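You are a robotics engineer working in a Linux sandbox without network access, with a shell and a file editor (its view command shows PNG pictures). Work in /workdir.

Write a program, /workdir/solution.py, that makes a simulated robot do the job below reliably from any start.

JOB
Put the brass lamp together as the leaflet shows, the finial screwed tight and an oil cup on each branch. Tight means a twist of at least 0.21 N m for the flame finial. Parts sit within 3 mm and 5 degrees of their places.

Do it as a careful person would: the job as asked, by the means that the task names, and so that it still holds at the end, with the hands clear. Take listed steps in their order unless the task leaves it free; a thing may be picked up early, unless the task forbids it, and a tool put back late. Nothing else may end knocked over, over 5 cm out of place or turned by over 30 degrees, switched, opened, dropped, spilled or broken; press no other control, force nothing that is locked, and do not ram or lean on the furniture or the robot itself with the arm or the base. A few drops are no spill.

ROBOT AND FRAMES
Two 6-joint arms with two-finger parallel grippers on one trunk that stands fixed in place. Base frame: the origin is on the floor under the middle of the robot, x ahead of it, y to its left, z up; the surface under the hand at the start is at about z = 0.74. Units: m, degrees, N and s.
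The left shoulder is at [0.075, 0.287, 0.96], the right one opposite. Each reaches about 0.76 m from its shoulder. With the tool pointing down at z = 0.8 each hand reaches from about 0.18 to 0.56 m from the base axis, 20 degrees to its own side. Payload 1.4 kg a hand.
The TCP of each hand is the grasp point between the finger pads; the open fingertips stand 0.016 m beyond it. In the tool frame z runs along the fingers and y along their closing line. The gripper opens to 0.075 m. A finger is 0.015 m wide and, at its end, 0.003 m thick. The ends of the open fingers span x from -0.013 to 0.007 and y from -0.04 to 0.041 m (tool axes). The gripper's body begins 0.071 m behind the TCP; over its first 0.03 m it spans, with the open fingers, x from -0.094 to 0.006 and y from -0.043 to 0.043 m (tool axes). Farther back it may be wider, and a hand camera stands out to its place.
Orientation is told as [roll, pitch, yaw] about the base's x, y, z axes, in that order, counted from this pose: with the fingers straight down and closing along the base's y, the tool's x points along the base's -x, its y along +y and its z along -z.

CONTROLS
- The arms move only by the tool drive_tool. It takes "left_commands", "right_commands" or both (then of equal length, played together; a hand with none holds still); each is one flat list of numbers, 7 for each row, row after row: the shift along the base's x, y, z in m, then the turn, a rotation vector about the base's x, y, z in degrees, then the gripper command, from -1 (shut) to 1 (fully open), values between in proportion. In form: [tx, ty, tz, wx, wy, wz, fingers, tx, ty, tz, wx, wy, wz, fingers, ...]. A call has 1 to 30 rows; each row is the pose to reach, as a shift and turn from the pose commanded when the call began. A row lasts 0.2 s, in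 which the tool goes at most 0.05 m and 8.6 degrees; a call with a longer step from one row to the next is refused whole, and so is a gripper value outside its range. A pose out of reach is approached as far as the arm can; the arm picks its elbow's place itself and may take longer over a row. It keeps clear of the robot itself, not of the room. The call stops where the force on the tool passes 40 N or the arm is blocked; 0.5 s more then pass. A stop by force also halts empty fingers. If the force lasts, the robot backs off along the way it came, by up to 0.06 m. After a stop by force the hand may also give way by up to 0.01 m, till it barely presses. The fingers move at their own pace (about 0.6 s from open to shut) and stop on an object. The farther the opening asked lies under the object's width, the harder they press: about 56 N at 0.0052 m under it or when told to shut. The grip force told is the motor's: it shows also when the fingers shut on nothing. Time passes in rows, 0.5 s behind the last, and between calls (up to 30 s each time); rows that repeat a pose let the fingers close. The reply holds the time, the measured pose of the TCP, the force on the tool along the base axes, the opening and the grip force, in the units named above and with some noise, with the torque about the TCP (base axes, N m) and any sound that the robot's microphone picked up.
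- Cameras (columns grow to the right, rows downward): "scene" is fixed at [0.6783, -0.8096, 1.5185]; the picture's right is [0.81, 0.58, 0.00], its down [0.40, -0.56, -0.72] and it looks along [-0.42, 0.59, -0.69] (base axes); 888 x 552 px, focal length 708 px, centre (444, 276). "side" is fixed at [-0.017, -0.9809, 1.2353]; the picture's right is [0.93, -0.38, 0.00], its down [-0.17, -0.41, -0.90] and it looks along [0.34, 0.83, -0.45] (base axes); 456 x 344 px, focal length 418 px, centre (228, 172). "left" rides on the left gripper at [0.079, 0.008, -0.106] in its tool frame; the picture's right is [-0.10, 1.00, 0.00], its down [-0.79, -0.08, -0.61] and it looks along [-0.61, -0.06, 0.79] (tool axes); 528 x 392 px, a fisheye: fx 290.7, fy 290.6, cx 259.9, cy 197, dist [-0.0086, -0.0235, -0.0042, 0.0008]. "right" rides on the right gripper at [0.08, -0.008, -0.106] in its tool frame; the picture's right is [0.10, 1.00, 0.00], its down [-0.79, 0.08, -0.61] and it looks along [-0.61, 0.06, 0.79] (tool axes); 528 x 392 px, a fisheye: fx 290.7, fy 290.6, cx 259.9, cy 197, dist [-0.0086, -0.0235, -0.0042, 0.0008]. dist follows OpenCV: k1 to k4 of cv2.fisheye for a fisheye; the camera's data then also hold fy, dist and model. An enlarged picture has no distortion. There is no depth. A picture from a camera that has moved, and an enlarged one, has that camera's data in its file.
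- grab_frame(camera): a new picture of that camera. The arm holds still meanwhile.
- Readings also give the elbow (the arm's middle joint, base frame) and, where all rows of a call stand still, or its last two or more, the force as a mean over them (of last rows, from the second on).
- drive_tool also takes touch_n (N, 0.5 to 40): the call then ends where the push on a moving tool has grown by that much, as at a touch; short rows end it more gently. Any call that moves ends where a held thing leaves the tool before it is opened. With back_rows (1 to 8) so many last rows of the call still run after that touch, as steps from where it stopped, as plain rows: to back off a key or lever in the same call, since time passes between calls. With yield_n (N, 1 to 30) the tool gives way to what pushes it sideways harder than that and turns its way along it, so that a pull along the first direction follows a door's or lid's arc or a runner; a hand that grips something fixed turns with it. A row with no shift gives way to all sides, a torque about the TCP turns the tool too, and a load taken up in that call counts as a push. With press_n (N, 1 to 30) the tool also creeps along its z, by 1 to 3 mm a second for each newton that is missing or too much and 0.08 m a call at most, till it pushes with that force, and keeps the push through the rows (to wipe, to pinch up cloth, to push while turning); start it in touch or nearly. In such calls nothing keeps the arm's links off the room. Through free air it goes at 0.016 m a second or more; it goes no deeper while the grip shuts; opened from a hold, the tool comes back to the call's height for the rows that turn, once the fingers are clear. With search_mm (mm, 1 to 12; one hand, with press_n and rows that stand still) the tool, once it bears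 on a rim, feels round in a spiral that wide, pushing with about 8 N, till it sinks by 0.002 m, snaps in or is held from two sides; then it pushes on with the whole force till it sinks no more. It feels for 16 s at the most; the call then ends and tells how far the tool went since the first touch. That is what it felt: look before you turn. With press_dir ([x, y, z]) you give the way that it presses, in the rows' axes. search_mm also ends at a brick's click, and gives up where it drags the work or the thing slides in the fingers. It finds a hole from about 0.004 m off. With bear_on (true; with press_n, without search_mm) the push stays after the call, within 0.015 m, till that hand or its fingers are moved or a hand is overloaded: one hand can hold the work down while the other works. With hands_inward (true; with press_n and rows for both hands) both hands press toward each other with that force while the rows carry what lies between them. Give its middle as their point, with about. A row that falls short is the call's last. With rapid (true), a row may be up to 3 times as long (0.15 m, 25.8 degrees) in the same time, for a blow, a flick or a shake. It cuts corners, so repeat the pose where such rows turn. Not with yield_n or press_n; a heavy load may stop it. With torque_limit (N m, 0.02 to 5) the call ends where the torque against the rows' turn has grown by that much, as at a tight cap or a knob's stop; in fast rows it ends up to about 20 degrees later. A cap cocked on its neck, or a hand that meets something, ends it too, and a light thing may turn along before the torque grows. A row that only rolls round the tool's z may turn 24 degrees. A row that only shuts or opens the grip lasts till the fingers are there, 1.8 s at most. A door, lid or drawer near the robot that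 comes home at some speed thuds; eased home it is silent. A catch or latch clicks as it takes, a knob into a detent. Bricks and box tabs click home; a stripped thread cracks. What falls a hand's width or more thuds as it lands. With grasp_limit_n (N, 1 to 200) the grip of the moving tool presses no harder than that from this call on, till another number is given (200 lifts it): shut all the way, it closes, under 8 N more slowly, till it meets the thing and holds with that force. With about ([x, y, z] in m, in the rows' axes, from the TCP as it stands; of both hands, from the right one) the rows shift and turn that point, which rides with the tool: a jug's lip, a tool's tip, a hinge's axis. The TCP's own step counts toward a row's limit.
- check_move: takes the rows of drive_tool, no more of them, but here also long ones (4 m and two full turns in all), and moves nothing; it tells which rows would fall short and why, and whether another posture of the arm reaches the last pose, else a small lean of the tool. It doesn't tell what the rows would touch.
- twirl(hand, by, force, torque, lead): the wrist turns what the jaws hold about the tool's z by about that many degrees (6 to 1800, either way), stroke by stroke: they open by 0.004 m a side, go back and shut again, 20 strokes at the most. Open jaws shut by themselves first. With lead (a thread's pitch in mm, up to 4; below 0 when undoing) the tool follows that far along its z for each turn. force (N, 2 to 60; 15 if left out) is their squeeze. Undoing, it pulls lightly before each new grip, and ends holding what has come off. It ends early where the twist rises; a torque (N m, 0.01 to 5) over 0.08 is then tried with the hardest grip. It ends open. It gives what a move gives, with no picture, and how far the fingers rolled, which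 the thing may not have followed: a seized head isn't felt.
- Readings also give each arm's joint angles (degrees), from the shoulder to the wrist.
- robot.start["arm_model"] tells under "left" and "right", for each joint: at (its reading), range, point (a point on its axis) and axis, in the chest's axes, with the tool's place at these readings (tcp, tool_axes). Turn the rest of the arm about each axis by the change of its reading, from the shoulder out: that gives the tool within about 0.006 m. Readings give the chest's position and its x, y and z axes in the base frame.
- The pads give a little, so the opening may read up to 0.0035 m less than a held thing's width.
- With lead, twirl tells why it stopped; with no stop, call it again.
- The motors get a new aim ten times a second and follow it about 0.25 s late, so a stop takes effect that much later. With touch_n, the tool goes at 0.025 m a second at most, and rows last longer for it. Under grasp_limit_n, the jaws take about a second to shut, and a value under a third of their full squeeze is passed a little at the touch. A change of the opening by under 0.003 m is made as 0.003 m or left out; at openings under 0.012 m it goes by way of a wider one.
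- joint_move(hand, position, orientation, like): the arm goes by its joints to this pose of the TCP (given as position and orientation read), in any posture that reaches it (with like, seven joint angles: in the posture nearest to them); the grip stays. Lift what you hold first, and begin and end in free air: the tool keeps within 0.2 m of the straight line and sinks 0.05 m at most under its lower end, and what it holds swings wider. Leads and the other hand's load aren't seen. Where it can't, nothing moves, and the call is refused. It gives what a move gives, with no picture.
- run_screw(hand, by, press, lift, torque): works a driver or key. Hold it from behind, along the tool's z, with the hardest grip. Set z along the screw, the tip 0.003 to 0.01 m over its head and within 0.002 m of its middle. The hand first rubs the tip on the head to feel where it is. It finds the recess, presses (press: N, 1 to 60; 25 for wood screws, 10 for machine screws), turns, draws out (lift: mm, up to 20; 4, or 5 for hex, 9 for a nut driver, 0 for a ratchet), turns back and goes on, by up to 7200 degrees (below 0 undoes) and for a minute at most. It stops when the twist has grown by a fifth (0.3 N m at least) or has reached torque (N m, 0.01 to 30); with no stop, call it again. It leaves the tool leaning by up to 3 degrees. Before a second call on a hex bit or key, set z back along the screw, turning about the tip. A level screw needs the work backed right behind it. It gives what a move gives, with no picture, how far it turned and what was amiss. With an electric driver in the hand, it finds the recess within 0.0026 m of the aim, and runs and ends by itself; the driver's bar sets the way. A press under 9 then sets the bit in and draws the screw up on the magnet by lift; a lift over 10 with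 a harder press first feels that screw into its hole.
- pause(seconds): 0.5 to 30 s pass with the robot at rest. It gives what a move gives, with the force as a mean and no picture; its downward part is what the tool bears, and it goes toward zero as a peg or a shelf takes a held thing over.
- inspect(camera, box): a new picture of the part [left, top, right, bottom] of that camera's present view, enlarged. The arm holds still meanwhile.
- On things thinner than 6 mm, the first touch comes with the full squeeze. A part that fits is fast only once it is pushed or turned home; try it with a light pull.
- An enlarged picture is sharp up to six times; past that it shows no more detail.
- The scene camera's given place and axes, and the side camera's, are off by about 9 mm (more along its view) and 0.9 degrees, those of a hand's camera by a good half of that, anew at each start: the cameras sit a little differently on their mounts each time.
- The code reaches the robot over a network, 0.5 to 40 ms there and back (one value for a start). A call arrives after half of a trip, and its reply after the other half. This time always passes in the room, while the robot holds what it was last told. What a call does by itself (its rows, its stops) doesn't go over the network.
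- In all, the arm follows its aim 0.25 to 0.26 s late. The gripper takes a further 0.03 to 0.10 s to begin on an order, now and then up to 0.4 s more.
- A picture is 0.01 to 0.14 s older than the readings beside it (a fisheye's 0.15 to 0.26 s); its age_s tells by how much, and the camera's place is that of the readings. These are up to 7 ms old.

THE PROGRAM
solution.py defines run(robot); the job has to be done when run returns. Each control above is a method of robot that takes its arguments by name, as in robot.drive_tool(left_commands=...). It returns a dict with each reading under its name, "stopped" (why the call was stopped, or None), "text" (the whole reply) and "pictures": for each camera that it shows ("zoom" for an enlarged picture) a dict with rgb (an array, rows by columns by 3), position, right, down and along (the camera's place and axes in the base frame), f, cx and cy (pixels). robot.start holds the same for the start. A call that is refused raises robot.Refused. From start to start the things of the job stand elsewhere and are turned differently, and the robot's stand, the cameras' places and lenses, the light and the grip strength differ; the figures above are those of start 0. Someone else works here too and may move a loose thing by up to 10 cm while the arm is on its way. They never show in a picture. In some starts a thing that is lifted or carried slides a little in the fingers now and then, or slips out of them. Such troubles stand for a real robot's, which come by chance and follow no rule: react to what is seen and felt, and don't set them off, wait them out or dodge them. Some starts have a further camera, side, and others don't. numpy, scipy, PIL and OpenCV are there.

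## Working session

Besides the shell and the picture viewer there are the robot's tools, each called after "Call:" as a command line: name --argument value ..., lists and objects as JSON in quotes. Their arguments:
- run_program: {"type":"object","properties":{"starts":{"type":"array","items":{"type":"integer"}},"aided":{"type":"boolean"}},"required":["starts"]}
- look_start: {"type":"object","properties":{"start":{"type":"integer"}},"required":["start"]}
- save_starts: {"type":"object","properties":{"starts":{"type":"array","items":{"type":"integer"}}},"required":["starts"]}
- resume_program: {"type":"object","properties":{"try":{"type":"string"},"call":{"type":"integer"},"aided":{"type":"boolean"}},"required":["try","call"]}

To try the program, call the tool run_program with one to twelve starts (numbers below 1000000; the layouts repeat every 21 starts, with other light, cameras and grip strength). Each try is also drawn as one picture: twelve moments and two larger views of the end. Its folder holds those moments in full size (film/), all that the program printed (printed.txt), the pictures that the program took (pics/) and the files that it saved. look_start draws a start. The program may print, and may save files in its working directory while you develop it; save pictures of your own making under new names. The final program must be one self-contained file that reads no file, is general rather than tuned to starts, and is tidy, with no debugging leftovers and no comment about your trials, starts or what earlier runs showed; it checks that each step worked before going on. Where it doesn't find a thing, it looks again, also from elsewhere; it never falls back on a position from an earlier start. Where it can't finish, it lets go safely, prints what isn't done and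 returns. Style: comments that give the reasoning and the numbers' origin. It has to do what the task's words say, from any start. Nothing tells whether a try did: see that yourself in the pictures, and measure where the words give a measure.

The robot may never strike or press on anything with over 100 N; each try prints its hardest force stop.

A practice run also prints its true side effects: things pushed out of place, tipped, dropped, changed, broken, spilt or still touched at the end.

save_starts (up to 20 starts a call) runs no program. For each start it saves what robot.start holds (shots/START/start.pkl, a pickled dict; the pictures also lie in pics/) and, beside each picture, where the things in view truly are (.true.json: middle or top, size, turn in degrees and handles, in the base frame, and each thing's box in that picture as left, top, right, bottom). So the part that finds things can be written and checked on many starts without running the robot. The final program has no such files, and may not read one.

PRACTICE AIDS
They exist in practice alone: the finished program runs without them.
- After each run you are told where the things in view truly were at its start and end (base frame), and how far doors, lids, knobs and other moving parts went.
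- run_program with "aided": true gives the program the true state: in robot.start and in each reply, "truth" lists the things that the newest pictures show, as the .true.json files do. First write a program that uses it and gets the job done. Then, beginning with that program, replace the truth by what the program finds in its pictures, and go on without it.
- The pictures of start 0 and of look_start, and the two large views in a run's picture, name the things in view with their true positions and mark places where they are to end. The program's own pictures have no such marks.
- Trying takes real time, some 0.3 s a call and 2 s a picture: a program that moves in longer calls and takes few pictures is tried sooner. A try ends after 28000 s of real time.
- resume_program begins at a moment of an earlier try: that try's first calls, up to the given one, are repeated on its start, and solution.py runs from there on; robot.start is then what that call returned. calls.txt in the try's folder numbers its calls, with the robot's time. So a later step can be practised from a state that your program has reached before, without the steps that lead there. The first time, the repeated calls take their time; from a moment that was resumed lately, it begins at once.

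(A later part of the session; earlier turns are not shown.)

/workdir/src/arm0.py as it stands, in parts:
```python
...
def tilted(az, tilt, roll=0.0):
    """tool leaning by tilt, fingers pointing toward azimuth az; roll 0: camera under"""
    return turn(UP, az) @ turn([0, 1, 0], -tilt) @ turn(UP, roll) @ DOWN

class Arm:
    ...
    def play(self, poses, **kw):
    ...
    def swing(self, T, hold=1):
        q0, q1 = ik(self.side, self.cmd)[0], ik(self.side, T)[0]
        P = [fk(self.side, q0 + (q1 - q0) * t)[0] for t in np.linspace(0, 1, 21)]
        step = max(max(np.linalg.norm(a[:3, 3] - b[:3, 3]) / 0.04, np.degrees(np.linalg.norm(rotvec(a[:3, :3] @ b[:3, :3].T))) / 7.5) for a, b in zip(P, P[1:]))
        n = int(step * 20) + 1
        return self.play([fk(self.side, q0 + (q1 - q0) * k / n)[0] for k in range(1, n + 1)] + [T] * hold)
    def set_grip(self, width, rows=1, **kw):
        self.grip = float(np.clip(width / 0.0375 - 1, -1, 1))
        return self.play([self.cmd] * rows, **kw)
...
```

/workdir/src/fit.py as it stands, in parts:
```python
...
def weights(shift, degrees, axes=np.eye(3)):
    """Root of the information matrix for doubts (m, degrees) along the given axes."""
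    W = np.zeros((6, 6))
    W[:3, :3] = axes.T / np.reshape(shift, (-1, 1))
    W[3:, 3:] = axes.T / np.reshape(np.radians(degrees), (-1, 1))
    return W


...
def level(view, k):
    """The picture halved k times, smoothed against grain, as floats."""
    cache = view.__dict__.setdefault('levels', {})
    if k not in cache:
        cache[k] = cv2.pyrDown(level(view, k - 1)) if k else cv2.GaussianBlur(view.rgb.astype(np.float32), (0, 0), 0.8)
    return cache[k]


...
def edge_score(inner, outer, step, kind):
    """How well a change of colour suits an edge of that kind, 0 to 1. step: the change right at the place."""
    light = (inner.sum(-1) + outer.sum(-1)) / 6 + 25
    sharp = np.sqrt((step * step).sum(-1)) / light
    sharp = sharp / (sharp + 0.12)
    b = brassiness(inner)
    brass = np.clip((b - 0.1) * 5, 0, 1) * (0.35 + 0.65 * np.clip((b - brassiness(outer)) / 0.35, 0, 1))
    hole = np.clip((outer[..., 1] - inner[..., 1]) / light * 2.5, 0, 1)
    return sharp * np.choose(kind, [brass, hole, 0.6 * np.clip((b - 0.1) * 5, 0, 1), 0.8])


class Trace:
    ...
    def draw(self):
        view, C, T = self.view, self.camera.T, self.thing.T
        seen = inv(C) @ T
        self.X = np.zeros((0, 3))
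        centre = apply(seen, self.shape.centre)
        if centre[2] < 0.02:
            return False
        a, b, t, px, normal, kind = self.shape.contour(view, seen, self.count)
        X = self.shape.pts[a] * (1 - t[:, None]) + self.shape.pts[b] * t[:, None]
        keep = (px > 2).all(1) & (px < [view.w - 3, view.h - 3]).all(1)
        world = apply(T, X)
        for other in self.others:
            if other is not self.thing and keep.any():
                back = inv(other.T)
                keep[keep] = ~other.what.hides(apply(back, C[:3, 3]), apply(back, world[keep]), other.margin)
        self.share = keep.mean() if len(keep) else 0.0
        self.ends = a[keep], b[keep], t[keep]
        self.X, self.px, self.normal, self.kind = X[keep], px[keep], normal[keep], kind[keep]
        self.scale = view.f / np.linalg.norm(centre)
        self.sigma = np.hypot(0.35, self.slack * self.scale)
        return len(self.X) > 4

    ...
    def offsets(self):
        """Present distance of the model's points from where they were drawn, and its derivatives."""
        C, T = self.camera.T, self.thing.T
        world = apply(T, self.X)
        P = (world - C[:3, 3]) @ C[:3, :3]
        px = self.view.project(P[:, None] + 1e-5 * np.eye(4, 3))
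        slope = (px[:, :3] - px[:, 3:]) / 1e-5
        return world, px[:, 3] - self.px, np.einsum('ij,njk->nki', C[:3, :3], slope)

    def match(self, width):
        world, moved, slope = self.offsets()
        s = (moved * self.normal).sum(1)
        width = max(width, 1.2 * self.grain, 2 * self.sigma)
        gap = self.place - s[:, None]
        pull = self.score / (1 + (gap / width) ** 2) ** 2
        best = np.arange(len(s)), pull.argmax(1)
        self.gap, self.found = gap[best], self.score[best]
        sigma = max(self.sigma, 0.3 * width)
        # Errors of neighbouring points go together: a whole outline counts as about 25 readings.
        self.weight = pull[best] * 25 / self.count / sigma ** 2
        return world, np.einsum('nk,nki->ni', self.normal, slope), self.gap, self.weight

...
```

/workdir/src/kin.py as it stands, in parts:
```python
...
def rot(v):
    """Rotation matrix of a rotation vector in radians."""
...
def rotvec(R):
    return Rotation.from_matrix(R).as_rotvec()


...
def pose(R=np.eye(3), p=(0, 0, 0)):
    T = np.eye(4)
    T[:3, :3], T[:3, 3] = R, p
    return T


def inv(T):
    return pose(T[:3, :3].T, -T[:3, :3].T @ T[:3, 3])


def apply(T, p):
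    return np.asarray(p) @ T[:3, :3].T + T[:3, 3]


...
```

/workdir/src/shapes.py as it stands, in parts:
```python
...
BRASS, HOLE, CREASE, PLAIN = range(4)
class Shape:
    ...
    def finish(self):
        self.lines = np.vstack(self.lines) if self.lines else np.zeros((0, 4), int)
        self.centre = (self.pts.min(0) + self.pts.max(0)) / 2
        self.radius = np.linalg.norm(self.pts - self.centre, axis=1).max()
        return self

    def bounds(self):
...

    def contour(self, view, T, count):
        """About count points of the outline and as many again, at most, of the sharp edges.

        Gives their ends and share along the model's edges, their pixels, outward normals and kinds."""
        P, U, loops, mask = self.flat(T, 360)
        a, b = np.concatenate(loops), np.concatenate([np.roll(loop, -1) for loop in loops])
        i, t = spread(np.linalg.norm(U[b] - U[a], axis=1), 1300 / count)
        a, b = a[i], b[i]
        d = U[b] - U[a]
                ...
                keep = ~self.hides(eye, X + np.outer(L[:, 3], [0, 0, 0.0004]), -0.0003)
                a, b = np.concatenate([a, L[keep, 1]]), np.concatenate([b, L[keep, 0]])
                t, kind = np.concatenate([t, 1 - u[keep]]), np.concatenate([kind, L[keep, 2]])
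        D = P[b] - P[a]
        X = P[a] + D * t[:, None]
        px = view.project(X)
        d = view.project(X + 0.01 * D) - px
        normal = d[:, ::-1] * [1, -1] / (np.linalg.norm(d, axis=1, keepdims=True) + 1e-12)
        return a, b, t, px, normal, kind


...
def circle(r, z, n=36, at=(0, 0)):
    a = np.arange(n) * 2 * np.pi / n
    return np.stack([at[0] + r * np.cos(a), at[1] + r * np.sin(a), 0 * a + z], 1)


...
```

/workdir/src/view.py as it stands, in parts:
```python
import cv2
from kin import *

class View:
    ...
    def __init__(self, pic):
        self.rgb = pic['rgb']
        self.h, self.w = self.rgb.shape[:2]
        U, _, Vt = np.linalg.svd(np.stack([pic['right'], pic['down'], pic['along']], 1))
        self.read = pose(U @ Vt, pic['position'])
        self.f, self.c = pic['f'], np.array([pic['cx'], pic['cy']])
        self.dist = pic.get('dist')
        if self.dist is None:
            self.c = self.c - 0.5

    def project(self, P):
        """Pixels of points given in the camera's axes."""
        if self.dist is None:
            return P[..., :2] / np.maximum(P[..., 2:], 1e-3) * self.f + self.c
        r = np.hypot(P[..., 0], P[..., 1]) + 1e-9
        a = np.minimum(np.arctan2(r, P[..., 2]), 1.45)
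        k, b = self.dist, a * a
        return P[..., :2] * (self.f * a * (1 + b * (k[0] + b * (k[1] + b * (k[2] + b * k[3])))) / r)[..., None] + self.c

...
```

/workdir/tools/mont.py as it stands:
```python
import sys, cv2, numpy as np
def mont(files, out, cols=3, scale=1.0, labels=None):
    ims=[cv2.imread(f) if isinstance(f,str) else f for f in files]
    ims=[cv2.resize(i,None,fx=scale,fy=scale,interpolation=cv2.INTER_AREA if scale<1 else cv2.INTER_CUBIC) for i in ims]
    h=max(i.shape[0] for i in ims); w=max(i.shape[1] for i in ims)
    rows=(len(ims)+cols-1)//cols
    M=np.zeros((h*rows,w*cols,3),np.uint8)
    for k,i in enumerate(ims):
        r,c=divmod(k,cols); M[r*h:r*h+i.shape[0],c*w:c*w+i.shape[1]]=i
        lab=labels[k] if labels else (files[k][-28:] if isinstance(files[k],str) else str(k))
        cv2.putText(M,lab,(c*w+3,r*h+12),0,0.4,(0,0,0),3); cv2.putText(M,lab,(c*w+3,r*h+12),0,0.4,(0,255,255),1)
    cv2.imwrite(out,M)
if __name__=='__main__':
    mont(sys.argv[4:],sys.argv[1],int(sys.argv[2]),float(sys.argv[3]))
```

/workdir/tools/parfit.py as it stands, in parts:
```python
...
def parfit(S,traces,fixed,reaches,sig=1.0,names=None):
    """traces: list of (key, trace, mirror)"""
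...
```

```bash
cd /workdir
cat > src/belief.py <<'E'
from models import *


# --- What is known of every pose, and how well ---------------------------------------------------------------

def doubt(shift, degrees, axes=np.eye(3)):
    """Covariance of a pose from its doubts (m, degrees) along the given axes."""
    C = np.zeros((6, 6))
    C[:3, :3] = axes * np.square(shift) @ axes.T
    C[3:, 3:] = axes * np.square(np.radians(degrees)) @ axes.T
    return C


def lever(r):
    """How the small motion (shift, turn) of one point shows at another, r away on the same body."""
    J = np.eye(6)
    J[:3, 3:] = [[0, r[2], -r[1]], [-r[2], 0, r[0]], [r[1], -r[0], 0]]
    return J


def difference(T, base):
    return np.concatenate([T[:3, 3] - base[:3, 3], rotvec(T[:3, :3] @ base[:3, :3].T)])


def nudged(T, x):
    return pose(rot(x[3:]) @ T[:3, :3], T[:3, 3] + x[:3])


class Belief:
    """One Kalman filter over the cameras, the arms' errors and the parts.

    A picture only tells where a thing is against its camera. The filter shares each such reading out, so
    that a look at a known part also corrects the arm that carries the camera."""

    def __init__(self):
        self.members, self.cov = [], np.zeros((0, 0))

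    def enrol(self, member, size):
        self.members.append(member)
        self.cov = np.pad(self.cov, (0, size))
        return slice(len(self.cov) - size, len(self.cov))

    def against(self, frame, other, at):
        """How the frame moves against the other (or the room) at a point, for each unknown."""
        return frame.motion(at) - (other.motion(at) if other else 0)

    def spread(self, frame, other, at):
        H = self.against(frame, other, at)
        return H @ self.cov @ H.T

    def learn(self, frame, other, T, A, b):
        """Take in a reading: near the pose T, the frame's log likelihood has slope b and curvature A."""
        seen = inv(other.T) @ T
        moved = np.zeros(len(self.cov))
        for _ in range(3):
            H = self.against(frame, other, frame.T[:3, 3])
            gain = self.cov @ H.T @ np.linalg.inv(np.eye(6) + A @ H @ self.cov @ H.T)
            step = gain @ (b + A @ (difference(other.T @ seen, frame.T) + H @ moved)) - moved
            moved += step
            for member in self.members:
                member.nudge(step[member.index])
        self.cov = self.cov - gain @ A @ H @ self.cov
        self.cov = (self.cov + self.cov.T) / 2


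class Frame:
    """A pose that rides on a parent frame, or stands in the room."""

    def __init__(self, belief, T, cov, parent=None):
        self.belief, self.index = belief, belief.enrol(self, 6)
        self.put(T, cov, parent)

    @property
    def T(self):
        return self.parent.T @ self.local if self.parent else self.local

    def axes(self):
        return np.kron(np.eye(2), self.parent.T[:3, :3] if self.parent else np.eye(3))

    def put(self, T, cov, parent=None):
        """Forget the past: the frame is at T with that doubt, both in base axes."""
        self.parent, self.local = parent, inv(parent.T) @ T if parent else T.copy()
        self.belief.cov[self.index] = self.belief.cov[:, self.index] = 0
        self.loosen(cov)

    def loosen(self, cov):
        self.belief.cov[self.index, self.index] += self.axes().T @ cov @ self.axes()

    def nudge(self, x):
        self.local = nudged(self.local, x)

    def motion(self, at):
        J = self.parent.motion(at) if self.parent else np.zeros((6, len(self.belief.cov)))
        J[:, self.index] = lever(at - self.T[:3, 3]) @ self.axes()
        return J
E
cat > src/edges.py <<'E'
from belief import *


# --- Fitting a shape to the edges in a picture ---------------------------------------------------------------

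def brassiness(rgb):
    """Brass takes the blue out of whatever it mirrors, even the dark table; nothing else near it does."""
    return np.log((rgb[..., 1] + 5) / (rgb[..., 2] + 5))


def edge_score(inner, outer, step, kind):
    """How well a change of colour suits an edge of that kind, 0 to 1. step: the change right at the place."""
    light = (inner.sum(-1) + outer.sum(-1)) / 6 + 25
    sharp = np.sqrt((step * step).sum(-1)) / light
    sharp = sharp / (sharp + 0.12)
    b = brassiness(inner)
    within = np.clip((b - 0.1) * 5, 0, 1)
    brass = within * (0.35 + 0.65 * np.clip((b - brassiness(outer)) / 0.35, 0, 1))
    hole = np.clip((outer[..., 1] - inner[..., 1]) / light * 2.5, 0, 1)
    return sharp * np.choose(kind, [brass, hole, 0.6 * within, 0.8])


class Trace:
    """The edges of one shape in one picture, pulled from a first guess onto what the picture shows.

    camera and guess are poses in the base frame, cov is the doubt of the guess against the camera, and
    hidden(eye, points) tells which points other things hide."""
    POINTS = 110        # along a whole outline
    READINGS = 25       # errors of neighbouring points go together: an outline is worth about so many
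    SLACK = 0.0002      # m: how far the real edges lie off the drawn shapes

    def __init__(self, view, camera, shape, guess, cov, hidden):
        self.view, self.camera, self.shape, self.hidden = view, camera, shape, hidden
        self.guess, self.cov, self.T = guess, cov, guess
        self.quality = self.surprise = self.share = 0.0

    def draw(self):
        """Lay out points along the visible edges; false if there are too few."""
        view, seen = self.view, inv(self.camera) @ self.T
        centre = apply(seen, self.shape.centre)
        if centre[2] < 0.02:
            return False
        X, px, normal, kind = self.shape.contour(view, seen, self.POINTS)
        keep = (px > 2).all(1) & (px < [view.w - 3, view.h - 3]).all(1)
        if keep.any():
            keep[keep] = ~self.hidden(self.camera[:3, 3], apply(self.T, X[keep]))
        self.X, self.px, self.normal, self.kind = X[keep], px[keep], normal[keep], kind[keep]
        self.share = keep.mean()
        self.scale = view.f / np.linalg.norm(centre)
        self.sigma = np.hypot(0.35, self.SLACK * self.scale)
        return keep.sum() > 11

    def probe(self, reach):
        """Score the picture along each point's normal, reach pixels either way, and keep the peaks."""
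        k = int(np.clip(np.ceil(np.log2(reach / 12)), 0, 3))
        n = int(np.ceil(reach / 2 ** k)) + 3
        s = np.arange(-n, n + 1.0)
        at = (self.px[:, None] / 2 ** k + self.normal[:, None] * s[:, None]).astype(np.float32)
        line = cv2.remap(self.view.level(k), at[..., 0], at[..., 1], cv2.INTER_LINEAR,
                         borderMode=cv2.BORDER_REPLICATE)
        step = line[:, 3:-1] - line[:, 1:-3]
        score = edge_score(line[:, :-4], line[:, 4:], step, self.kind[:, None])
        g = np.sqrt((step * step).sum(-1))
        before, here, after = g[:, :-2], g[:, 1:-1], g[:, 2:]
        peak = (here >= before) & (here > after)
        self.score = score[:, 1:-1] * peak
        self.place = (s[3:-3] + 0.5 * (before - after) / np.where(peak, before - 2 * here + after, 1e9)) * 2 ** k
        self.grain = 2 ** k

    def offsets(self):
        """How far the points are now from where they were drawn, and how that changes with the pose."""
        world = apply(self.T, self.X)
        P = (world - self.camera[:3, 3]) @ self.camera[:3, :3]
        px = self.view.project(P[:, None] + 1e-5 * np.eye(4, 3))
        slope = np.einsum('ij,njk->nki', self.camera[:3, :3], (px[:, :3] - px[:, 3:]) / 1e-5)
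        return px[:, 3] - self.px, np.concatenate([slope, np.cross((world - self.T[:3, 3])[:, None], slope)], 2)

    def match(self, width):
        """Pair each point with the best peak about width pixels near; gives slopes, gaps and weights."""
        moved, slope = self.offsets()
        width = max(width, 1.2 * self.grain, 2 * self.sigma)
        gap = self.place - (moved * self.normal).sum(1)[:, None]
        pull = self.score / (1 + (gap / width) ** 2) ** 2
        best = np.arange(len(gap)), pull.argmax(1)
        self.gap, self.found = gap[best], self.score[best]
        weight = pull[best] * self.READINGS / self.POINTS / max(self.sigma, 0.3 * width) ** 2
        return np.einsum('nk,nki->ni', self.normal, slope), self.gap, weight

    def solve(self, J, gap, weight):
        """One step of least squares between the gaps and the first guess."""
        self.A, b = J.T @ (J * weight[:, None]), J.T @ (weight * gap)
        before = difference(self.T, self.guess)
        pull = np.linalg.solve(np.eye(6) + self.A @ self.cov, b + self.A @ before)
        after = self.cov @ pull
        self.T, self.b, self.surprise = nudged(self.guess, after), pull, float(pull @ after)

    def shift(self, by):
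        """Move the shape so that its outline shifts by so many pixels."""
        for _ in range(2):
            moved, slope = self.offsets()
            weight = 1 / len(moved) / (1 + 0.0005 * self.scale) ** 2
            self.solve(slope.reshape(-1, 6), (by - moved).ravel(), np.full(moved.size, weight))

    def refine(self, reaches):
        """Draw, match and solve, looking ever less far (m) for the edges. Gives the share borne out."""
        self.quality = 0.0
        for reach in reaches:
            if not self.draw():
                return 0.0
            reach = max(reach * self.scale, 3.0)
            self.probe(reach)
            for share in (0.6, 0.35, 0.2):
                self.solve(*self.match(share * reach))
        self.match(0)
        self.quality = float(np.mean(np.clip(self.found / 0.3, 0, 1) * (np.abs(self.gap) < 1 + 1.6 * self.sigma)))
        return self.quality

    def slide(self, reach):
        """The best few shifts of the whole outline within reach pixels."""
        detail = min(self.shape.detail * self.scale, reach / 5)
        k = int(np.clip(np.floor(np.log2(max(detail, 1))), 0, 3))
        n = int(np.ceil(reach / 2 ** k))
        at = np.rint(self.px / 2 ** k).astype(int)
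        low, pad = at.min(0), n + 3
        high = at.max(0) + 2 * pad + 1
        image = cv2.copyMakeBorder(self.view.level(k), pad, pad + 1, pad, pad + 1, cv2.BORDER_REPLICATE)
        image = image[low[1]:high[1], low[0]:high[0]]
        at = at - low + pad
        steps = np.array([[1, 0], [1, 1], [0, 1], [-1, 1], [-1, 0], [-1, -1], [0, -1], [1, -1]])
        way = np.rint(np.arctan2(self.normal[:, 1], self.normal[:, 0]) * 4 / np.pi).astype(int) % 8
        total = np.zeros((2 * n + 1, 2 * n + 1), np.float32)
        for w, kind in set(zip(way, self.kind)):
            mine = at[(way == w) & (self.kind == kind)]
            (x0, y0), (x1, y1), (dx, dy) = mine.min(0) - n - 1, mine.max(0) + n + 2, steps[w]
            inner, outer = image[y0 - dy:y1 - dy, x0 - dx:x1 - dx], image[y0 + dy:y1 + dy, x0 + dx:x1 + dx]
            along = image[y0 + dx:y1 + dx, x0 - dy:x1 - dy] - image[y0 - dx:y1 - dx, x0 + dy:x1 + dy]
            step = outer - inner
            a, b = (step * step).sum(-1), (along * along).sum(-1)
            score = (edge_score(inner, outer, step, kind) * a / (a + 2 * b + 4)).astype(np.float32)
            score = (score + cv2.dilate(score, np.ones((3, 3)))) / 2
            for x, y in mine - [x0, y0]:
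                total += score[y - n:y + n + 1, x - n:x + n + 1]
        grid = np.arange(-n, n + 1) * 2.0 ** k
        total = total * (1 - 0.2 * (grid ** 2 + grid[:, None] ** 2) / reach ** 2)
        y, x = np.nonzero(total >= cv2.dilate(total, np.ones((5, 5))))
        order = np.argsort(-total[y, x])[:3]
        return [np.array([grid[x[i]], grid[y[i]]]) for i in order if total[y[i], x[i]] > 0.6 * total.max()]

    @property
    def worth(self):
        """Quality, less a toll for lying far outside the doubt of the guess."""
        return self.quality - 0.01 * max(self.surprise - 8, 0)

    def search(self, starts=()):
        """The best fit within the doubt of the guess, begun from the guess and from any further poses."""
        best = copy.copy(self)
        for T in (self.guess, *starts):
            self.T = T
            if not self.draw():
                continue
            slope = self.offsets()[1].mean(0)
            reach = 3.5 * np.sqrt(np.linalg.eigvalsh(slope @ self.cov @ slope.T)[-1] + 1e-9)
            near = reach < max(0.002 * self.scale, 3)
            for by in [None] if near else self.slide(min(reach + 2, 250)):
                trial = copy.copy(self)
                if by is not None:
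                    trial.shift(by)
                trial.refine((0.002, 0.001) if near and not starts else (0.003, 0.002, 0.001))
                best = trial if trial.worth > best.worth else best
                if best.worth > 0.85:
                    return best
        return best
E
python - <<'E'
s=open('/workdir/src/view.py').read()
s=s.replace("""        if self.dist is None:
            self.c = self.c - 0.5
""","""        if self.dist is None:
            self.c = self.c - 0.5
        self.levels = []

    def level(self, k):
        \"\"\"The picture, smoothed against grain and halved k times.\"\"\"
        while len(self.levels) <= k:
            self.levels.append(cv2.pyrDown(self.levels[-1]) if self.levels else
                               cv2.GaussianBlur(self.rgb.astype(np.float32), (0, 0), 0.8))
        return self.levels[k]
""").replace("import cv2\n","import copy\nimport cv2\n")
open('/workdir/src/view.py','w').write(s)
s=open('/workdir/src/shapes.py').read()
s=s.replace("def contour(self, view, T, count):","def contour(self, view, T, count, ends=False):")
s=s.replace("        return a, b, t, px, normal, kind\n","        if ends: return a, b, t, px, normal, kind  # DEV\n        return self.pts[a] * (1 - t[:, None]) + self.pts[b] * t[:, None], px, normal, kind\n")
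s=s.replace("        self.radius = np.linalg.norm(self.pts - self.centre, axis=1).max()\n","        self.radius = np.linalg.norm(self.pts - self.centre, axis=1).max()\n        self.detail = 0.0015 if self.kind == PLAIN else self.radius / 14\n")
s=s.replace("spread(","spaced(")
open('/workdir/src/shapes.py','w').write(s)
s=open('/workdir/src/fit.py').read()
s=s.replace("contour(view, seen, self.count)","contour(view, seen, self.count, True)").replace("setdefault('levels', {})","setdefault('lv', {})")
open('/workdir/src/fit.py','w').write(s)
E
grep -o '"text": "[^"]*"' -r runs/006_start3 | head -2; ls runs/006_start3 | head; head -c 1500 runs/006_start3/calls.txt; python - <<'E'
import pickle
r=pickle.load(open('/workdir/shots/0/start.pkl','rb')); print(r['text'][:1500]); print(r.keys())
E
```

```text
calls.txt
film
film.png
hand.pkl
pics
printed.txt
solution.py
1 3.0 s drive_tool
2 4.7 s drive_tool
3 8.2 s drive_tool
4 9.5 s drive_tool
5 9.5 s grab_frame
6 9.5 s inspect
7 11.0 s drive_tool
8 11.0 s grab_frame
9 11.1 s inspect
10 13.2 s drive_tool
11 14.5 s drive_tool
12 14.5 s grab_frame
13 14.5 s inspect
14 16.2 s drive_tool
15 16.2 s grab_frame
16 16.2 s inspect
17 17.3 s drive_tool
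18 17.3 s grab_frame
19 17.4 s inspect
20 19.5 s drive_tool
21 20.8 s drive_tool
22 20.8 s grab_frame
23 20.8 s inspect
24 22.5 s drive_tool
25 22.5 s grab_frame
26 22.5 s inspect
27 24.1 s drive_tool
28 24.1 s grab_frame
29 24.1 s inspect
30 25.8 s drive_tool
31 27.1 s drive_tool
32 27.1 s grab_frame
33 27.1 s inspect
34 28.6 s drive_tool
35 28.6 s grab_frame
36 28.6 s inspect
37 30.8 s drive_tool
38 32.1 s drive_tool
39 32.1 s grab_frame
40 32.1 s inspect
41 33.8 s drive_tool
42 33.8 s grab_frame
43 33.9 s inspect
44 35.4 s drive_tool
45 35.4 s grab_frame
46 35.4 s inspect
47 37.3 s drive_tool
48 38.6 s drive_tool
49 38.6 s grab_frame
50 38.6 s inspect
51 40.4 s drive_tool
52 40.4 s grab_frame
53 40.4 s inspect
54 42.5 s drive_tool
55 43.6 s drive_tool
56 43.6 s grab_frame
57 43.6 s inspect
58 45.0 s drive_tool
59 45.0 s grab_frame
60 45.0 s inspect
61 46.3 s drive_tool
62 46.3 s grab_frame
63 46.3 s inspect
64 47.6 s drive_tool
65 47.6 s grab_frame
66 47.6 s inspect
67 49.0 s drive_tool
68 49.0 s grab_frame
69 49.0 s inspect
70 50.1 s drive_tool
71 51.8 s drive_tool
72 53.1 s drive_tool
73 53.1 s grab_frame
74 53.1 s inspect
75 54.9 s drive_tool
76 t: 0.0
left_position: [0.2618, 0.0821, 1.0125]
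left_orientation: [0.3, -0.2, 0.0]
left_contact_force: [-0.3, -0.5, -0.3]
left_ft_torque: [-0.03, 0.01, 0.01]
left_grip_width: 0.075
left_finger_force: 0.1
left_joint angles: [41.7, 12.9, 0.0, 82.7, 84.5, 90.3, 41.7]
left_elbow: [0.119, 0.2469, 1.2171]
right_position: [0.3268, -0.2207, 0.9648]
right_orientation: [0.3, 0.2, 0.0]
right_contact_force: [0.8, 0.2, 0.5]
right_ft_torque: [-0.01, 0.0, 0.01]
right_grip_width: 0.075
right_finger_force: 0.0
right_joint angles: [14.1, 10.8, 0.0, 96.3, 73.0, 89.7, 14.1]
right_elbow: [0.1271, -0.2829, 1.2191]
chest position: [-0.0001, -0.0, 0.96]
chest axes: [[1.0, 0.0, 0.0], [0.0, 1.0, 0.0], [0.0, 0.0, 1.0]]
dict_keys(['stopped', 'text', 't', 'left_position', 'left_orientation', 'left_contact_force', 'left_ft_torque', 'left_grip_width', 'left_finger_force', 'left_joint angles', 'left_elbow', 'right_position', 'right_orientation', 'right_contact_force', 'right_ft_torque', 'right_grip_width', 'right_finger_force', 'right_joint angles', 'right_elbow', 'chest position', 'chest axes', 'pictures', 'arm_model'])
```

```bash
cd /workdir; cat > solution.py <<'E'
import sys; sys.path.insert(0,'/workdir/src')
from arm0 import *
from belief import difference
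np.set_printoptions(precision=1,suppress=True,linewidth=150)
def run(robot):
    f=open('log.txt','w')
    def P(*a): print(*a,file=f,flush=True)
    a=Arm(robot,'left')
    def err(): d=difference(a.T,a.cmd); return np.r_[d[:3]*1000,np.degrees(d[3:])]
    for T in (pose(tilted(10,45),[0.45,0.37,0.98]),):
        a.swing(T,1); P('swing',err())
        for mode in ('plain','hold','dith','dith2'):
            for d in np.vstack([np.eye(3),-np.eye(3)]):
                a.line(pose(T[:3,:3],T[:3,3]+0.012*d))
                if mode=='plain': a.line(T)
                elif mode=='hold': a.line(T,hold=5)
                elif mode=='dith':
                    q=ik('left',T)[0]
                    a.play([fk('left',q+s*np.array([1,1,1,2,2,2])*m)[0] for s,m in ((1,.9),(-1,.75),(1,.6),(-1,.45),(1,.3),(-1,.15))]+[T])
                else:
                    q=ik('left',T)[0]
                    a.play([fk('left',q+s*np.array([1,1,1,2,2,2])*m)[0] for s,m in ((1,.6),(-1,.45),(1,.3),(-1,.15)) for _ in (0,1)]+[T])
                P(mode,d,err(),a.force)
        for ax in range(3):
            p0=a.T[:3,3].copy(); L=[]
            for k in range(14):
                a.shift(np.eye(3)[ax]*0.0005*(1 if k<6 else -1)); L.append((a.T[ax,3]-p0[ax])*1000)
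            P('steps',ax,np.array(L))
    c=a.cmd.copy()
    r=a.shift([0.3,0.1,0]); P(r['stopped'],r['text'][:300],err())
    a.line(c); P('back',err(),a.r['text'][-300:])
    a.cmd=a.T.copy()
    things=robot.start['truth']; xy=np.array([t['centre'][:2] for t in things])
    G=np.array([[x,y] for x in np.arange(.38,.55,.01) for y in np.arange(.05,.33,.01)]); g=G[np.linalg.norm(G[:,None]-xy,axis=2).min(1).argmax()]
    a.set_grip(0); a.swing(pose(tilted(0,25),[*g,0.85])); a.line(pose(tilted(0,25),[*g,0.775]),hold=1)
    for k in range(16):
        a.shift([0,0,-0.002]); P('down',round(a.cmd[2,3]*1000,1),round(a.T[2,3]*1000,1),err(),a.force,a.r['stopped'])
    a.shift([0,0,0.035],hold=1)
    for n in (2,4):
        r=a.shift([0,0,-0.04],touch_n=n,speed=0.003); P('touch',n,r['stopped'],round(a.T[2,3]*1000,1),a.force,r['text'][:200])
        a.shift([0,0,0.03],hold=1); P(err())
E
```

```text
(no output)
```

Call:
run_program --starts '[3]' --aided true

```text
start 3: the program ran to its end; ended at 118 s after 117 calls; force stops 0; side effects: none; picture: runs/007_start3/film.png
truly, at the start (base frame, m): lamp foot middle [0.388, -0.106, 0.849], turned -93.0 degrees; drip dish middle [0.544, 0.038, 0.75], turned 101.0 degrees; stout lamp stem middle [0.269, 0.068, 0.76], turned -4.0 degrees; branch ring middle [0.423, 0.243, 0.749], turned -14.0 degrees; slim lamp stem middle [0.562, 0.239, 0.765], turned -179.0 degrees; star oil bowl middle [0.378, 0.083, 0.753], turned 62.0 degrees; lamp bead middle [0.337, 0.239, 0.747], turned 76.0 degrees; lamp branch middle [0.537, -0.107, 0.748], turned 19.0 degrees; small oil cup middle [0.255, -0.103, 0.754], turned -10.0 degrees; lamp branch middle [0.425, -0.348, 0.767], turned 39.0 degrees; small oil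 cup middle [0.287, -0.303, 0.754], turned -62.0 degrees; lamp branch middle [0.515, -0.454, 0.748], turned 174.0 degrees; small oil cup middle [0.359, -0.522, 0.754], turned 75.0 degrees; lamp branch middle [0.299, -0.413, 0.748], turned -30.0 degrees; small oil cup middle [0.571, -0.264, 0.754], turned 66.0 degrees; flame finial middle [0.311, -0.229, 0.749], turned -97.0 degrees
truly, at the end (base frame, m): lamp foot middle [0.388, -0.106, 0.849], turned -93.0 degrees; drip dish middle [0.489, 0.107, 0.75], turned 100.0 degrees; stout lamp stem middle [0.269, 0.068, 0.76], turned -4.0 degrees; branch ring middle [0.423, 0.243, 0.749], turned -14.0 degrees; slim lamp stem middle [0.562, 0.239, 0.765], turned -179.0 degrees; star oil bowl middle [0.378, 0.083, 0.753], turned 62.0 degrees; lamp bead middle [0.337, 0.239, 0.747], turned 76.0 degrees; lamp branch middle [0.537, -0.107, 0.748], turned 19.0 degrees; small oil cup middle [0.255, -0.103, 0.754], turned -10.0 degrees; lamp branch middle [0.425, -0.348, 0.767], turned 39.0 degrees; small oil cup middle [0.287, -0.303, 0.754], turned -62.0 degrees; lamp branch middle [0.515, -0.454, 0.748], turned 174.0 degrees; small oil cup middle [0.359, -0.522, 0.754], turned 75.0 degrees; lamp branch middle [0.299, -0.413, 0.748], turned -30.0 degrees; small oil cup middle [0.571, -0.264, 0.754], turned 66.0 degrees; flame finial middle [0.311, -0.229, 0.749], turned -97.0 degrees
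```

```bash
cd /workdir; cat $(ls -d runs/* | tail -1)/log.txt
```

```text
swing [ 0.7  0.2 -0.3 -0.   0.4  0.4]
plain [1. 0. 0.] [ 2.3 -1.1  0.  -0.   0.2  0. ] [2.6 0.3 0.6]
plain [0. 1. 0.] [ 1.8 -0.1  1.1 -0.   0.1 -0.1] [0.6 0.4 0.1]
plain [0. 0. 1.] [ 0.8 -0.1  1.7 -0.   0.1 -0.1] [ 0.1 -0.2  0.8]
plain [-1. -0. -0.] [-1.5  1.3 -0.6 -0.1  0.3  0. ] [-2.1 -0.2 -0.4]
plain [-0. -1. -0.] [-0.4 -0.6 -0.1 -0.   0.2  0.1] [-0.9 -0.6  0.3]
plain [-0. -0. -1.] [-0.3 -1.3 -2.9 -0.1  0.4  0.1] [-0.5  0.1 -0.3]
hold [1. 0. 0.] [ 2.4 -0.8  0.6  0.  -0.1  0.1] [1.5 0.4 0.2]
hold [0. 1. 0.] [ 1.4  1.1  1.   0.  -0.1 -0.1] [-0.2 -0.2 -0.5]
hold [0. 0. 1.] [ 1.1 -0.1  2.7  0.  -0.  -0.1] [-1.1 -0.5 -0.4]
hold [-1. -0. -0.] [-1.9 -0.1 -0.5 -0.1  0.4 -0.1] [-0.6 -0.5 -0.3]
hold [-0. -1. -0.] [-1.7 -0.6 -0.2 -0.1  0.4  0.1] [ 0.3 -1.3 -0.4]
hold [-0. -0. -1.] [-0.6  0.4 -2.7 -0.1  0.5  0.2] [ 0.4 -0.9 -0.7]
dith [1. 0. 0.] [ 0.5  0.7  0.3 -0.1 -0.1 -0. ] [ 0.1 -0.7  0.4]
dith [0. 1. 0.] [ 0.5  0.  -1.1 -0.   0.2  0. ] [-0.3  0.7  0. ]
dith [0. 0. 1.] [ 0.9  0.5  0.1  0.2 -0.1 -0.1] [ 0.4 -0.7  0.4]
dith [-1. -0. -0.] [ 0.4  0.4  0.2  0.1  0.  -0. ] [0.6 0.2 1. ]
dith [-0. -1. -0.] [ 0.   0.4  0.3 -0.1 -0.   0.1] [-1.2 -0.7 -2.1]
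dith [-0. -0. -1.] [ 0.1 -0.1 -1.1  0.1  0.3  0.1] [1.3 0.6 0.4]
dith2 [1. 0. 0.] [ 0.1  0.3 -0.9 -0.1 -0.1 -0. ] [0.1 0.5 0. ]
dith2 [0. 1. 0.] [-0.5  0.5 -1.1 -0.2  0.2 -0. ] [ 2.2  0.5 -0.2]
dith2 [0. 0. 1.] [-0.7  0.2 -1.5 -0.1  0.2  0. ] [-0.4 -0.7  0.4]
dith2 [-1. -0. -0.] [-1.  -0.2  0.8  0.1  0.   0.1] [-0.4 -0.7 -0.4]
dith2 [-0. -1. -0.] [ 1.   0.   0.   0.  -0.1 -0.1] [0.2 0.8 0.6]
dith2 [-0. -0. -1.] [ 0.6 -0.4  0.   0.  -0.1 -0.3] [-1.4 -1.  -1. ]
steps 0 [-0.3 -0.1 -0.2  0.   0.7  0.6  0.6  0.7  0.5  0.5  0.3  0.5 -0.1 -0.1]
steps 1 [ 0.5  0.5  1.1  1.   2.3  2.3  2.3  2.3  1.5  1.5  1.   0.9  0.9 -0.2]
steps 2 [ 0.   0.  -0.1 -0.1 -0.1 -0.3 -0.4 -0.4 -0.4 -0.3 -0.3 -0.3 -0.5 -1.4]
None t: 91.4
left_position: [0.667, 0.4408, 0.9677]
left_orientation: [-0.1, -43.4, 10.4]
left_contact_force: [0.3, 0.6, 0.5]
left_ft_torque: [-0.01, 0.03, 0.02]
left_grip_width: 0.0752
left_finger_force: 0.0
left_joint angles: [-13.5, 64.0, 0.0, 17.1, 55.4, 87.8, -2.2]
left_elbow: [0.3101, 0.3601, 1.076 [-82.  -28.2 -11.3  -0.4   1.6   0.3]
back [-74.  -24.5   3.1   0.1  -0.8   0. ] .0752
right_finger_force: 0.0
right_joint angles: [5.7, -0.1, 0.0, 108.3, 71.7, 89.6, 5.8]
right_elbow: [0.0802, -0.2979, 1.2238]
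left joints allow a turn about the tool's z of: [120.0, -120.0]
chest position: [-0.0001, -0.0001, 0.9599]
chest axes: [[1.0, 0.0, 0.0], [0.0, 1.0, 0.0], [0.0, 0.0, 1.0]]
down 773.0 772.2 [-5.3 -1.4 -0.8 -0.4  0.5 -0.1] [0.1 0.3 1.2] None
down 771.0 770.0 [-5.3 -1.4 -1.  -0.3  0.7 -0. ] [-0.6  0.1  0.1] None
down 769.0 768.3 [-5.3 -1.6 -0.7 -0.3  0.6 -0. ] [0.  0.2 0.5] None
down 767.0 766.5 [-4.8 -1.8 -0.5 -0.3  0.6 -0. ] [-0.2 -1.2  0.3] None
down 765.0 764.0 [-4.9 -2.3 -1.  -0.3  0.7 -0.1] [-1.   0.4  0.9] None
down 763.0 762.0 [-4.6 -2.  -1.  -0.3  0.7 -0. ] [-0.1  1.   0.2] None
down 761.0 760.2 [-4.3 -1.8 -0.8 -0.3  0.7 -0. ] [-1.  -0.4  1. ] None
down 759.0 758.7 [-4.2 -2.4 -0.3 -0.3  0.6 -0. ] [-1.1  0.5  0.3] None
down 757.0 756.7 [-3.1 -2.6 -0.3 -0.4  0.4 -0.1] [ 0.7 -0.4  0.2] None
down 755.0 755.3 [-3.3 -2.4  0.3 -0.4  0.4  0. ] [-0.7  0.   1.5] None
down 753.0 755.0 [-2.8 -2.7  2.  -0.5  0.3 -0. ] [-0.2 -0.1  1.8] None
down 751.0 754.9 [-2.8 -3.2  3.9 -0.5  0.2 -0.1] [-0.8  1.   2.2] None
down 749.0 754.0 [-2.6 -2.9  5.  -0.5  0.2 -0. ] [-1.2 -0.1  1.8] None
down 747.0 752.9 [-2.9 -3.4  5.9 -0.4  0.2 -0.2] [-0.6 -0.7  4.5] None
down 745.0 752.9 [-2.7 -3.   7.9 -0.4  0.2 -0.1] [-1.7  0.6  5.7] None
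down 743.0 753.0 [-2.4 -3.8 10.  -0.4  0.1 -0.2] [-0.9  0.2  4.7] None
touch 2 stopped in row 2 (left hand): the force on the tool changed by as much as was asked; the commanded pose now lies on the row's line, as far along as the tool got 770.5 [ 0.3  0.3 -0.6] t: 112.3
left_position: [0.472, 0.1404, 0.7705]
left_orientation: [0.1, -23.8, 0.0]
left_contact_force: [0.3, 0.3, -0.6]
left_ft_torque: [0.0, 0.02, -0.01]
left_grip_width: 0.0
left_finger_force: 35.6
[-1.6  0.9 -3.5  0.1  0.4 -0.1]
touch 4 None 762.9 [-0.4  0.2 -0.5] t: 116.7
left_position: [0.4728, 0.1404, 0.7629]
left_orientation: [0.0, -24.0, 0.1]
left_contact_force: [-0.4, 0.2, -0.5]
left_ft_torque: [0.01, 0.02, 0.02]
left_grip_width: 0.0
left_finger_force: 35
[-1.5  0.1 -3.9  0.1  0.4 -0.1]
```

```bash
cd /workdir
cat > solution.py <<'E'
import sys; sys.path.insert(0,'/workdir/src')
from arm0 import *
import pickle
def run(robot):
    rng=np.random.default_rng(1); out=[]
    for side,sg in (('left',1),('right',-1)):
        a=Arm(robot,side)
        for T in (pose(tilted(10*sg,45),[0.42,0.37*sg,0.98]),pose(tilted(-20*sg,25),[0.55,0.2*sg,0.87]))[::sg]:
            a.swing(T,1); q=ik(side,T)[0]; L=[]
            for k in range(50):
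                c=ik(side,a.cmd)[0]; c=q+(c-q)*0.85+rng.normal(size=6)*0.35
                a.play([fk(side,c)[0]]); L.append((c,ik(side,a.T)[0]))
            out.append(np.array(L))
        a.swing(pose(tilted(20*sg,20),[0.3,0.42*sg,1.0]))
    pickle.dump(out,open('steps.pkl','wb'))
E
```

```text
(no output)
```

Call:
run_program --starts '[3,9]' --aided true

```text
start 3: the program ran to its end; ended at 158 s after 206 calls; force stops 0; side effects: none; picture: runs/008_start3/film.png
truly, at the start (base frame, m): lamp foot middle [0.388, -0.106, 0.849], turned -93.0 degrees; drip dish middle [0.544, 0.038, 0.75], turned 101.0 degrees; stout lamp stem middle [0.269, 0.068, 0.76], turned -4.0 degrees; branch ring middle [0.423, 0.243, 0.749], turned -14.0 degrees; slim lamp stem middle [0.562, 0.239, 0.765], turned -179.0 degrees; star oil bowl middle [0.378, 0.083, 0.753], turned 62.0 degrees; lamp bead middle [0.337, 0.239, 0.747], turned 76.0 degrees; lamp branch middle [0.537, -0.107, 0.748], turned 19.0 degrees; small oil cup middle [0.255, -0.103, 0.754], turned -10.0 degrees; lamp branch middle [0.425, -0.348, 0.767], turned 39.0 degrees; small oil cup middle [0.287, -0.303, 0.754], turned -62.0 degrees; lamp branch middle [0.515, -0.454, 0.748], turned 174.0 degrees; small oil cup middle [0.359, -0.522, 0.754], turned 75.0 degrees; lamp branch middle [0.299, -0.413, 0.748], turned -30.0 degrees; small oil cup middle [0.571, -0.264, 0.754], turned 66.0 degrees; flame finial middle [0.311, -0.229, 0.749], turned -97.0 degrees
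truly, at the end (base frame, m): lamp foot middle [0.388, -0.106, 0.849], turned -93.0 degrees; drip dish middle [0.544, 0.038, 0.75], turned 101.0 degrees; stout lamp stem middle [0.269, 0.068, 0.76], turned -4.0 degrees; branch ring middle [0.423, 0.243, 0.749], turned -14.0 degrees; slim lamp stem middle [0.562, 0.239, 0.765], turned -179.0 degrees; star oil bowl middle [0.378, 0.083, 0.753], turned 62.0 degrees; lamp bead middle [0.337, 0.239, 0.747], turned 76.0 degrees; lamp branch middle [0.537, -0.107, 0.748], turned 19.0 degrees; small oil cup middle [0.255, -0.103, 0.754], turned -10.0 degrees; lamp branch middle [0.425, -0.348, 0.767], turned 39.0 degrees; small oil cup middle [0.287, -0.303, 0.754], turned -62.0 degrees; lamp branch middle [0.515, -0.454, 0.748], turned 174.0 degrees; small oil cup middle [0.359, -0.522, 0.754], turned 75.0 degrees; lamp branch middle [0.299, -0.413, 0.748], turned -30.0 degrees; small oil cup middle [0.571, -0.264, 0.754], turned 66.0 degrees; flame finial middle [0.311, -0.229, 0.749], turned -97.0 degrees

start 9: the program ran to its end; ended at 158 s after 206 calls; force stops 0; side effects: none; picture: runs/008_start9/film.png
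truly, at the start (base frame, m): lamp foot middle [0.35, -0.11, 0.849], turned -90.0 degrees; drip dish middle [0.384, 0.051, 0.75], turned -87.0 degrees; stout lamp stem middle [0.523, 0.017, 0.76], turned -88.0 degrees; branch ring middle [0.347, 0.328, 0.749], turned 170.0 degrees; slim lamp stem middle [0.218, 0.209, 0.765], turned 93.0 degrees; star oil bowl middle [0.418, 0.193, 0.753], turned -173.0 degrees; lamp bead middle [0.275, 0.128, 0.747], turned 129.0 degrees; lamp branch middle [0.267, 0.033, 0.748], turned -80.0 degrees; small oil cup middle [0.481, -0.054, 0.754], turned -64.0 degrees; lamp branch middle [0.444, -0.384, 0.767], turned -130.0 degrees; small oil cup middle [0.512, -0.492, 0.754], turned -101.0 degrees; lamp branch middle [0.235, -0.113, 0.748], turned -109.0 degrees; small oil cup middle [0.527, -0.145, 0.754], turned 5.0 degrees; lamp branch middle [0.388, -0.576, 0.748], turned 7.0 degrees; small oil cup middle [0.263, -0.374, 0.754], turned 129.0 degrees; flame finial middle [0.53, -0.308, 0.749], turned -111.0 degrees
truly, at the end (base frame, m): lamp foot middle [0.35, -0.11, 0.849], turned -90.0 degrees; drip dish middle [0.384, 0.051, 0.75], turned -87.0 degrees; stout lamp stem middle [0.523, 0.017, 0.76], turned -88.0 degrees; branch ring middle [0.347, 0.328, 0.749], turned 170.0 degrees; slim lamp stem middle [0.218, 0.209, 0.765], turned 93.0 degrees; star oil bowl middle [0.418, 0.193, 0.753], turned -173.0 degrees; lamp bead middle [0.275, 0.128, 0.747], turned 129.0 degrees; lamp branch middle [0.267, 0.033, 0.748], turned -80.0 degrees; small oil cup middle [0.481, -0.054, 0.754], turned -64.0 degrees; lamp branch middle [0.444, -0.384, 0.767], turned -130.0 degrees; small oil cup middle [0.512, -0.492, 0.754],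 turned -101.0 degrees; lamp branch middle [0.235, -0.113, 0.748], turned -109.0 degrees; small oil cup middle [0.527, -0.145, 0.754], turned 5.0 degrees; lamp branch middle [0.388, -0.576, 0.748], turned 7.0 degrees; small oil cup middle [0.263, -0.374, 0.754], turned 129.0 degrees; flame finial middle [0.53, -0.308, 0.749], turned -111.0 degrees
```

```bash
cd /workdir; cat > tools/t7.py <<'E'
from dbg import *
from scipy.optimize import least_squares
im=np.full((900,1500,3),255,np.uint8)
for si,f in enumerate(sorted(glob.glob('runs/008*/steps.pkl'))):
    for li,L in enumerate(pickle.load(open(f,'rb'))):
        c,q=L[:,0],L[:,1]; x=c[1:]-q[:-1]; y=q[1:]-q[:-1]; row=[]
        for j in range(6):
            g=lambda p:p[2]*np.sign(x[:,j]-p[0])*np.maximum(np.abs(x[:,j]-p[0])-p[1],0)-y[:,j]
            r=least_squares(g,[0,.1,1]); row.append('%5.2f %4.2f %4.2f %4.2f'%(*r.x,r.fun.std()))
            for u,v in zip(x[:,j],y[:,j]): cv2.circle(im,(int(250+500*(j%3)+u*200),int(225+450*(j//3)-v*200)),2,[(255,0,0),(0,0,255)][si],-1)
        print(' | '.join(row))
for j in range(6): cv2.line(im,(50+500*(j%3),425+450*(j//3)),(450+500*(j%3),25+450*(j//3)),(0,160,0))
cv2.imwrite('v/f.png',cv2.resize(im,None,fx=.7,fy=.7,interpolation=cv2.INTER_AREA))
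E
python tools/t7.py
```

```text
 0.02 0.10 0.98 0.12 | -0.03 0.08 0.62 0.09 |  0.07 0.12 0.82 0.14 | -0.18 0.01 0.66 0.14 |  0.06 0.05 0.76 0.14 |  0.01 0.08 0.83 0.10
 0.02 0.02 0.65 0.11 | -0.21 0.34 0.86 0.09 |  0.21 0.11 1.04 0.23 | -0.17 0.06 0.87 0.23 | -0.05 0.03 0.75 0.14 |  0.01 0.01 0.71 0.08
 0.02 0.14 0.97 0.09 | -0.14 0.29 0.61 0.10 | -0.14 0.06 0.79 0.30 |  0.04 0.14 0.87 0.24 | -0.04 0.05 0.67 0.11 | -0.03 0.05 0.67 0.11
-0.01 0.06 0.93 0.11 |  0.08 0.15 0.84 0.09 | -0.15 0.22 1.00 0.14 | -0.05 -0.01 0.53 0.15 | -0.02 0.05 0.79 0.15 | -0.14 0.09 0.84 0.09
-0.00 0.09 0.90 0.12 |  0.01 0.11 0.68 0.08 |  0.04 0.07 0.80 0.13 | -0.08 0.05 0.83 0.17 | -0.01 -0.01 0.73 0.18 |  0.01 0.09 0.73 0.09
-0.03 0.02 0.72 0.11 | -0.15 0.41 0.71 0.08 |  0.06 0.02 0.69 0.22 | -0.12 0.10 0.77 0.23 | -0.07 -0.04 0.57 0.13 | -0.02 0.06 0.74 0.11
-0.03 -0.02 0.73 0.08 | -0.01 0.20 0.58 0.08 | -0.14 0.09 0.89 0.17 |  0.02 0.12 1.00 0.19 | -0.02 0.11 0.94 0.10 |  0.02 -0.01 0.60 0.11
-0.05 0.03 0.81 0.11 |  0.05 0.17 0.76 0.09 | -0.07 0.19 1.00 0.14 | -0.13 0.14 0.91 0.14 | -0.06 0.02 0.78 0.17 |  0.00 0.09 0.77 0.12
```

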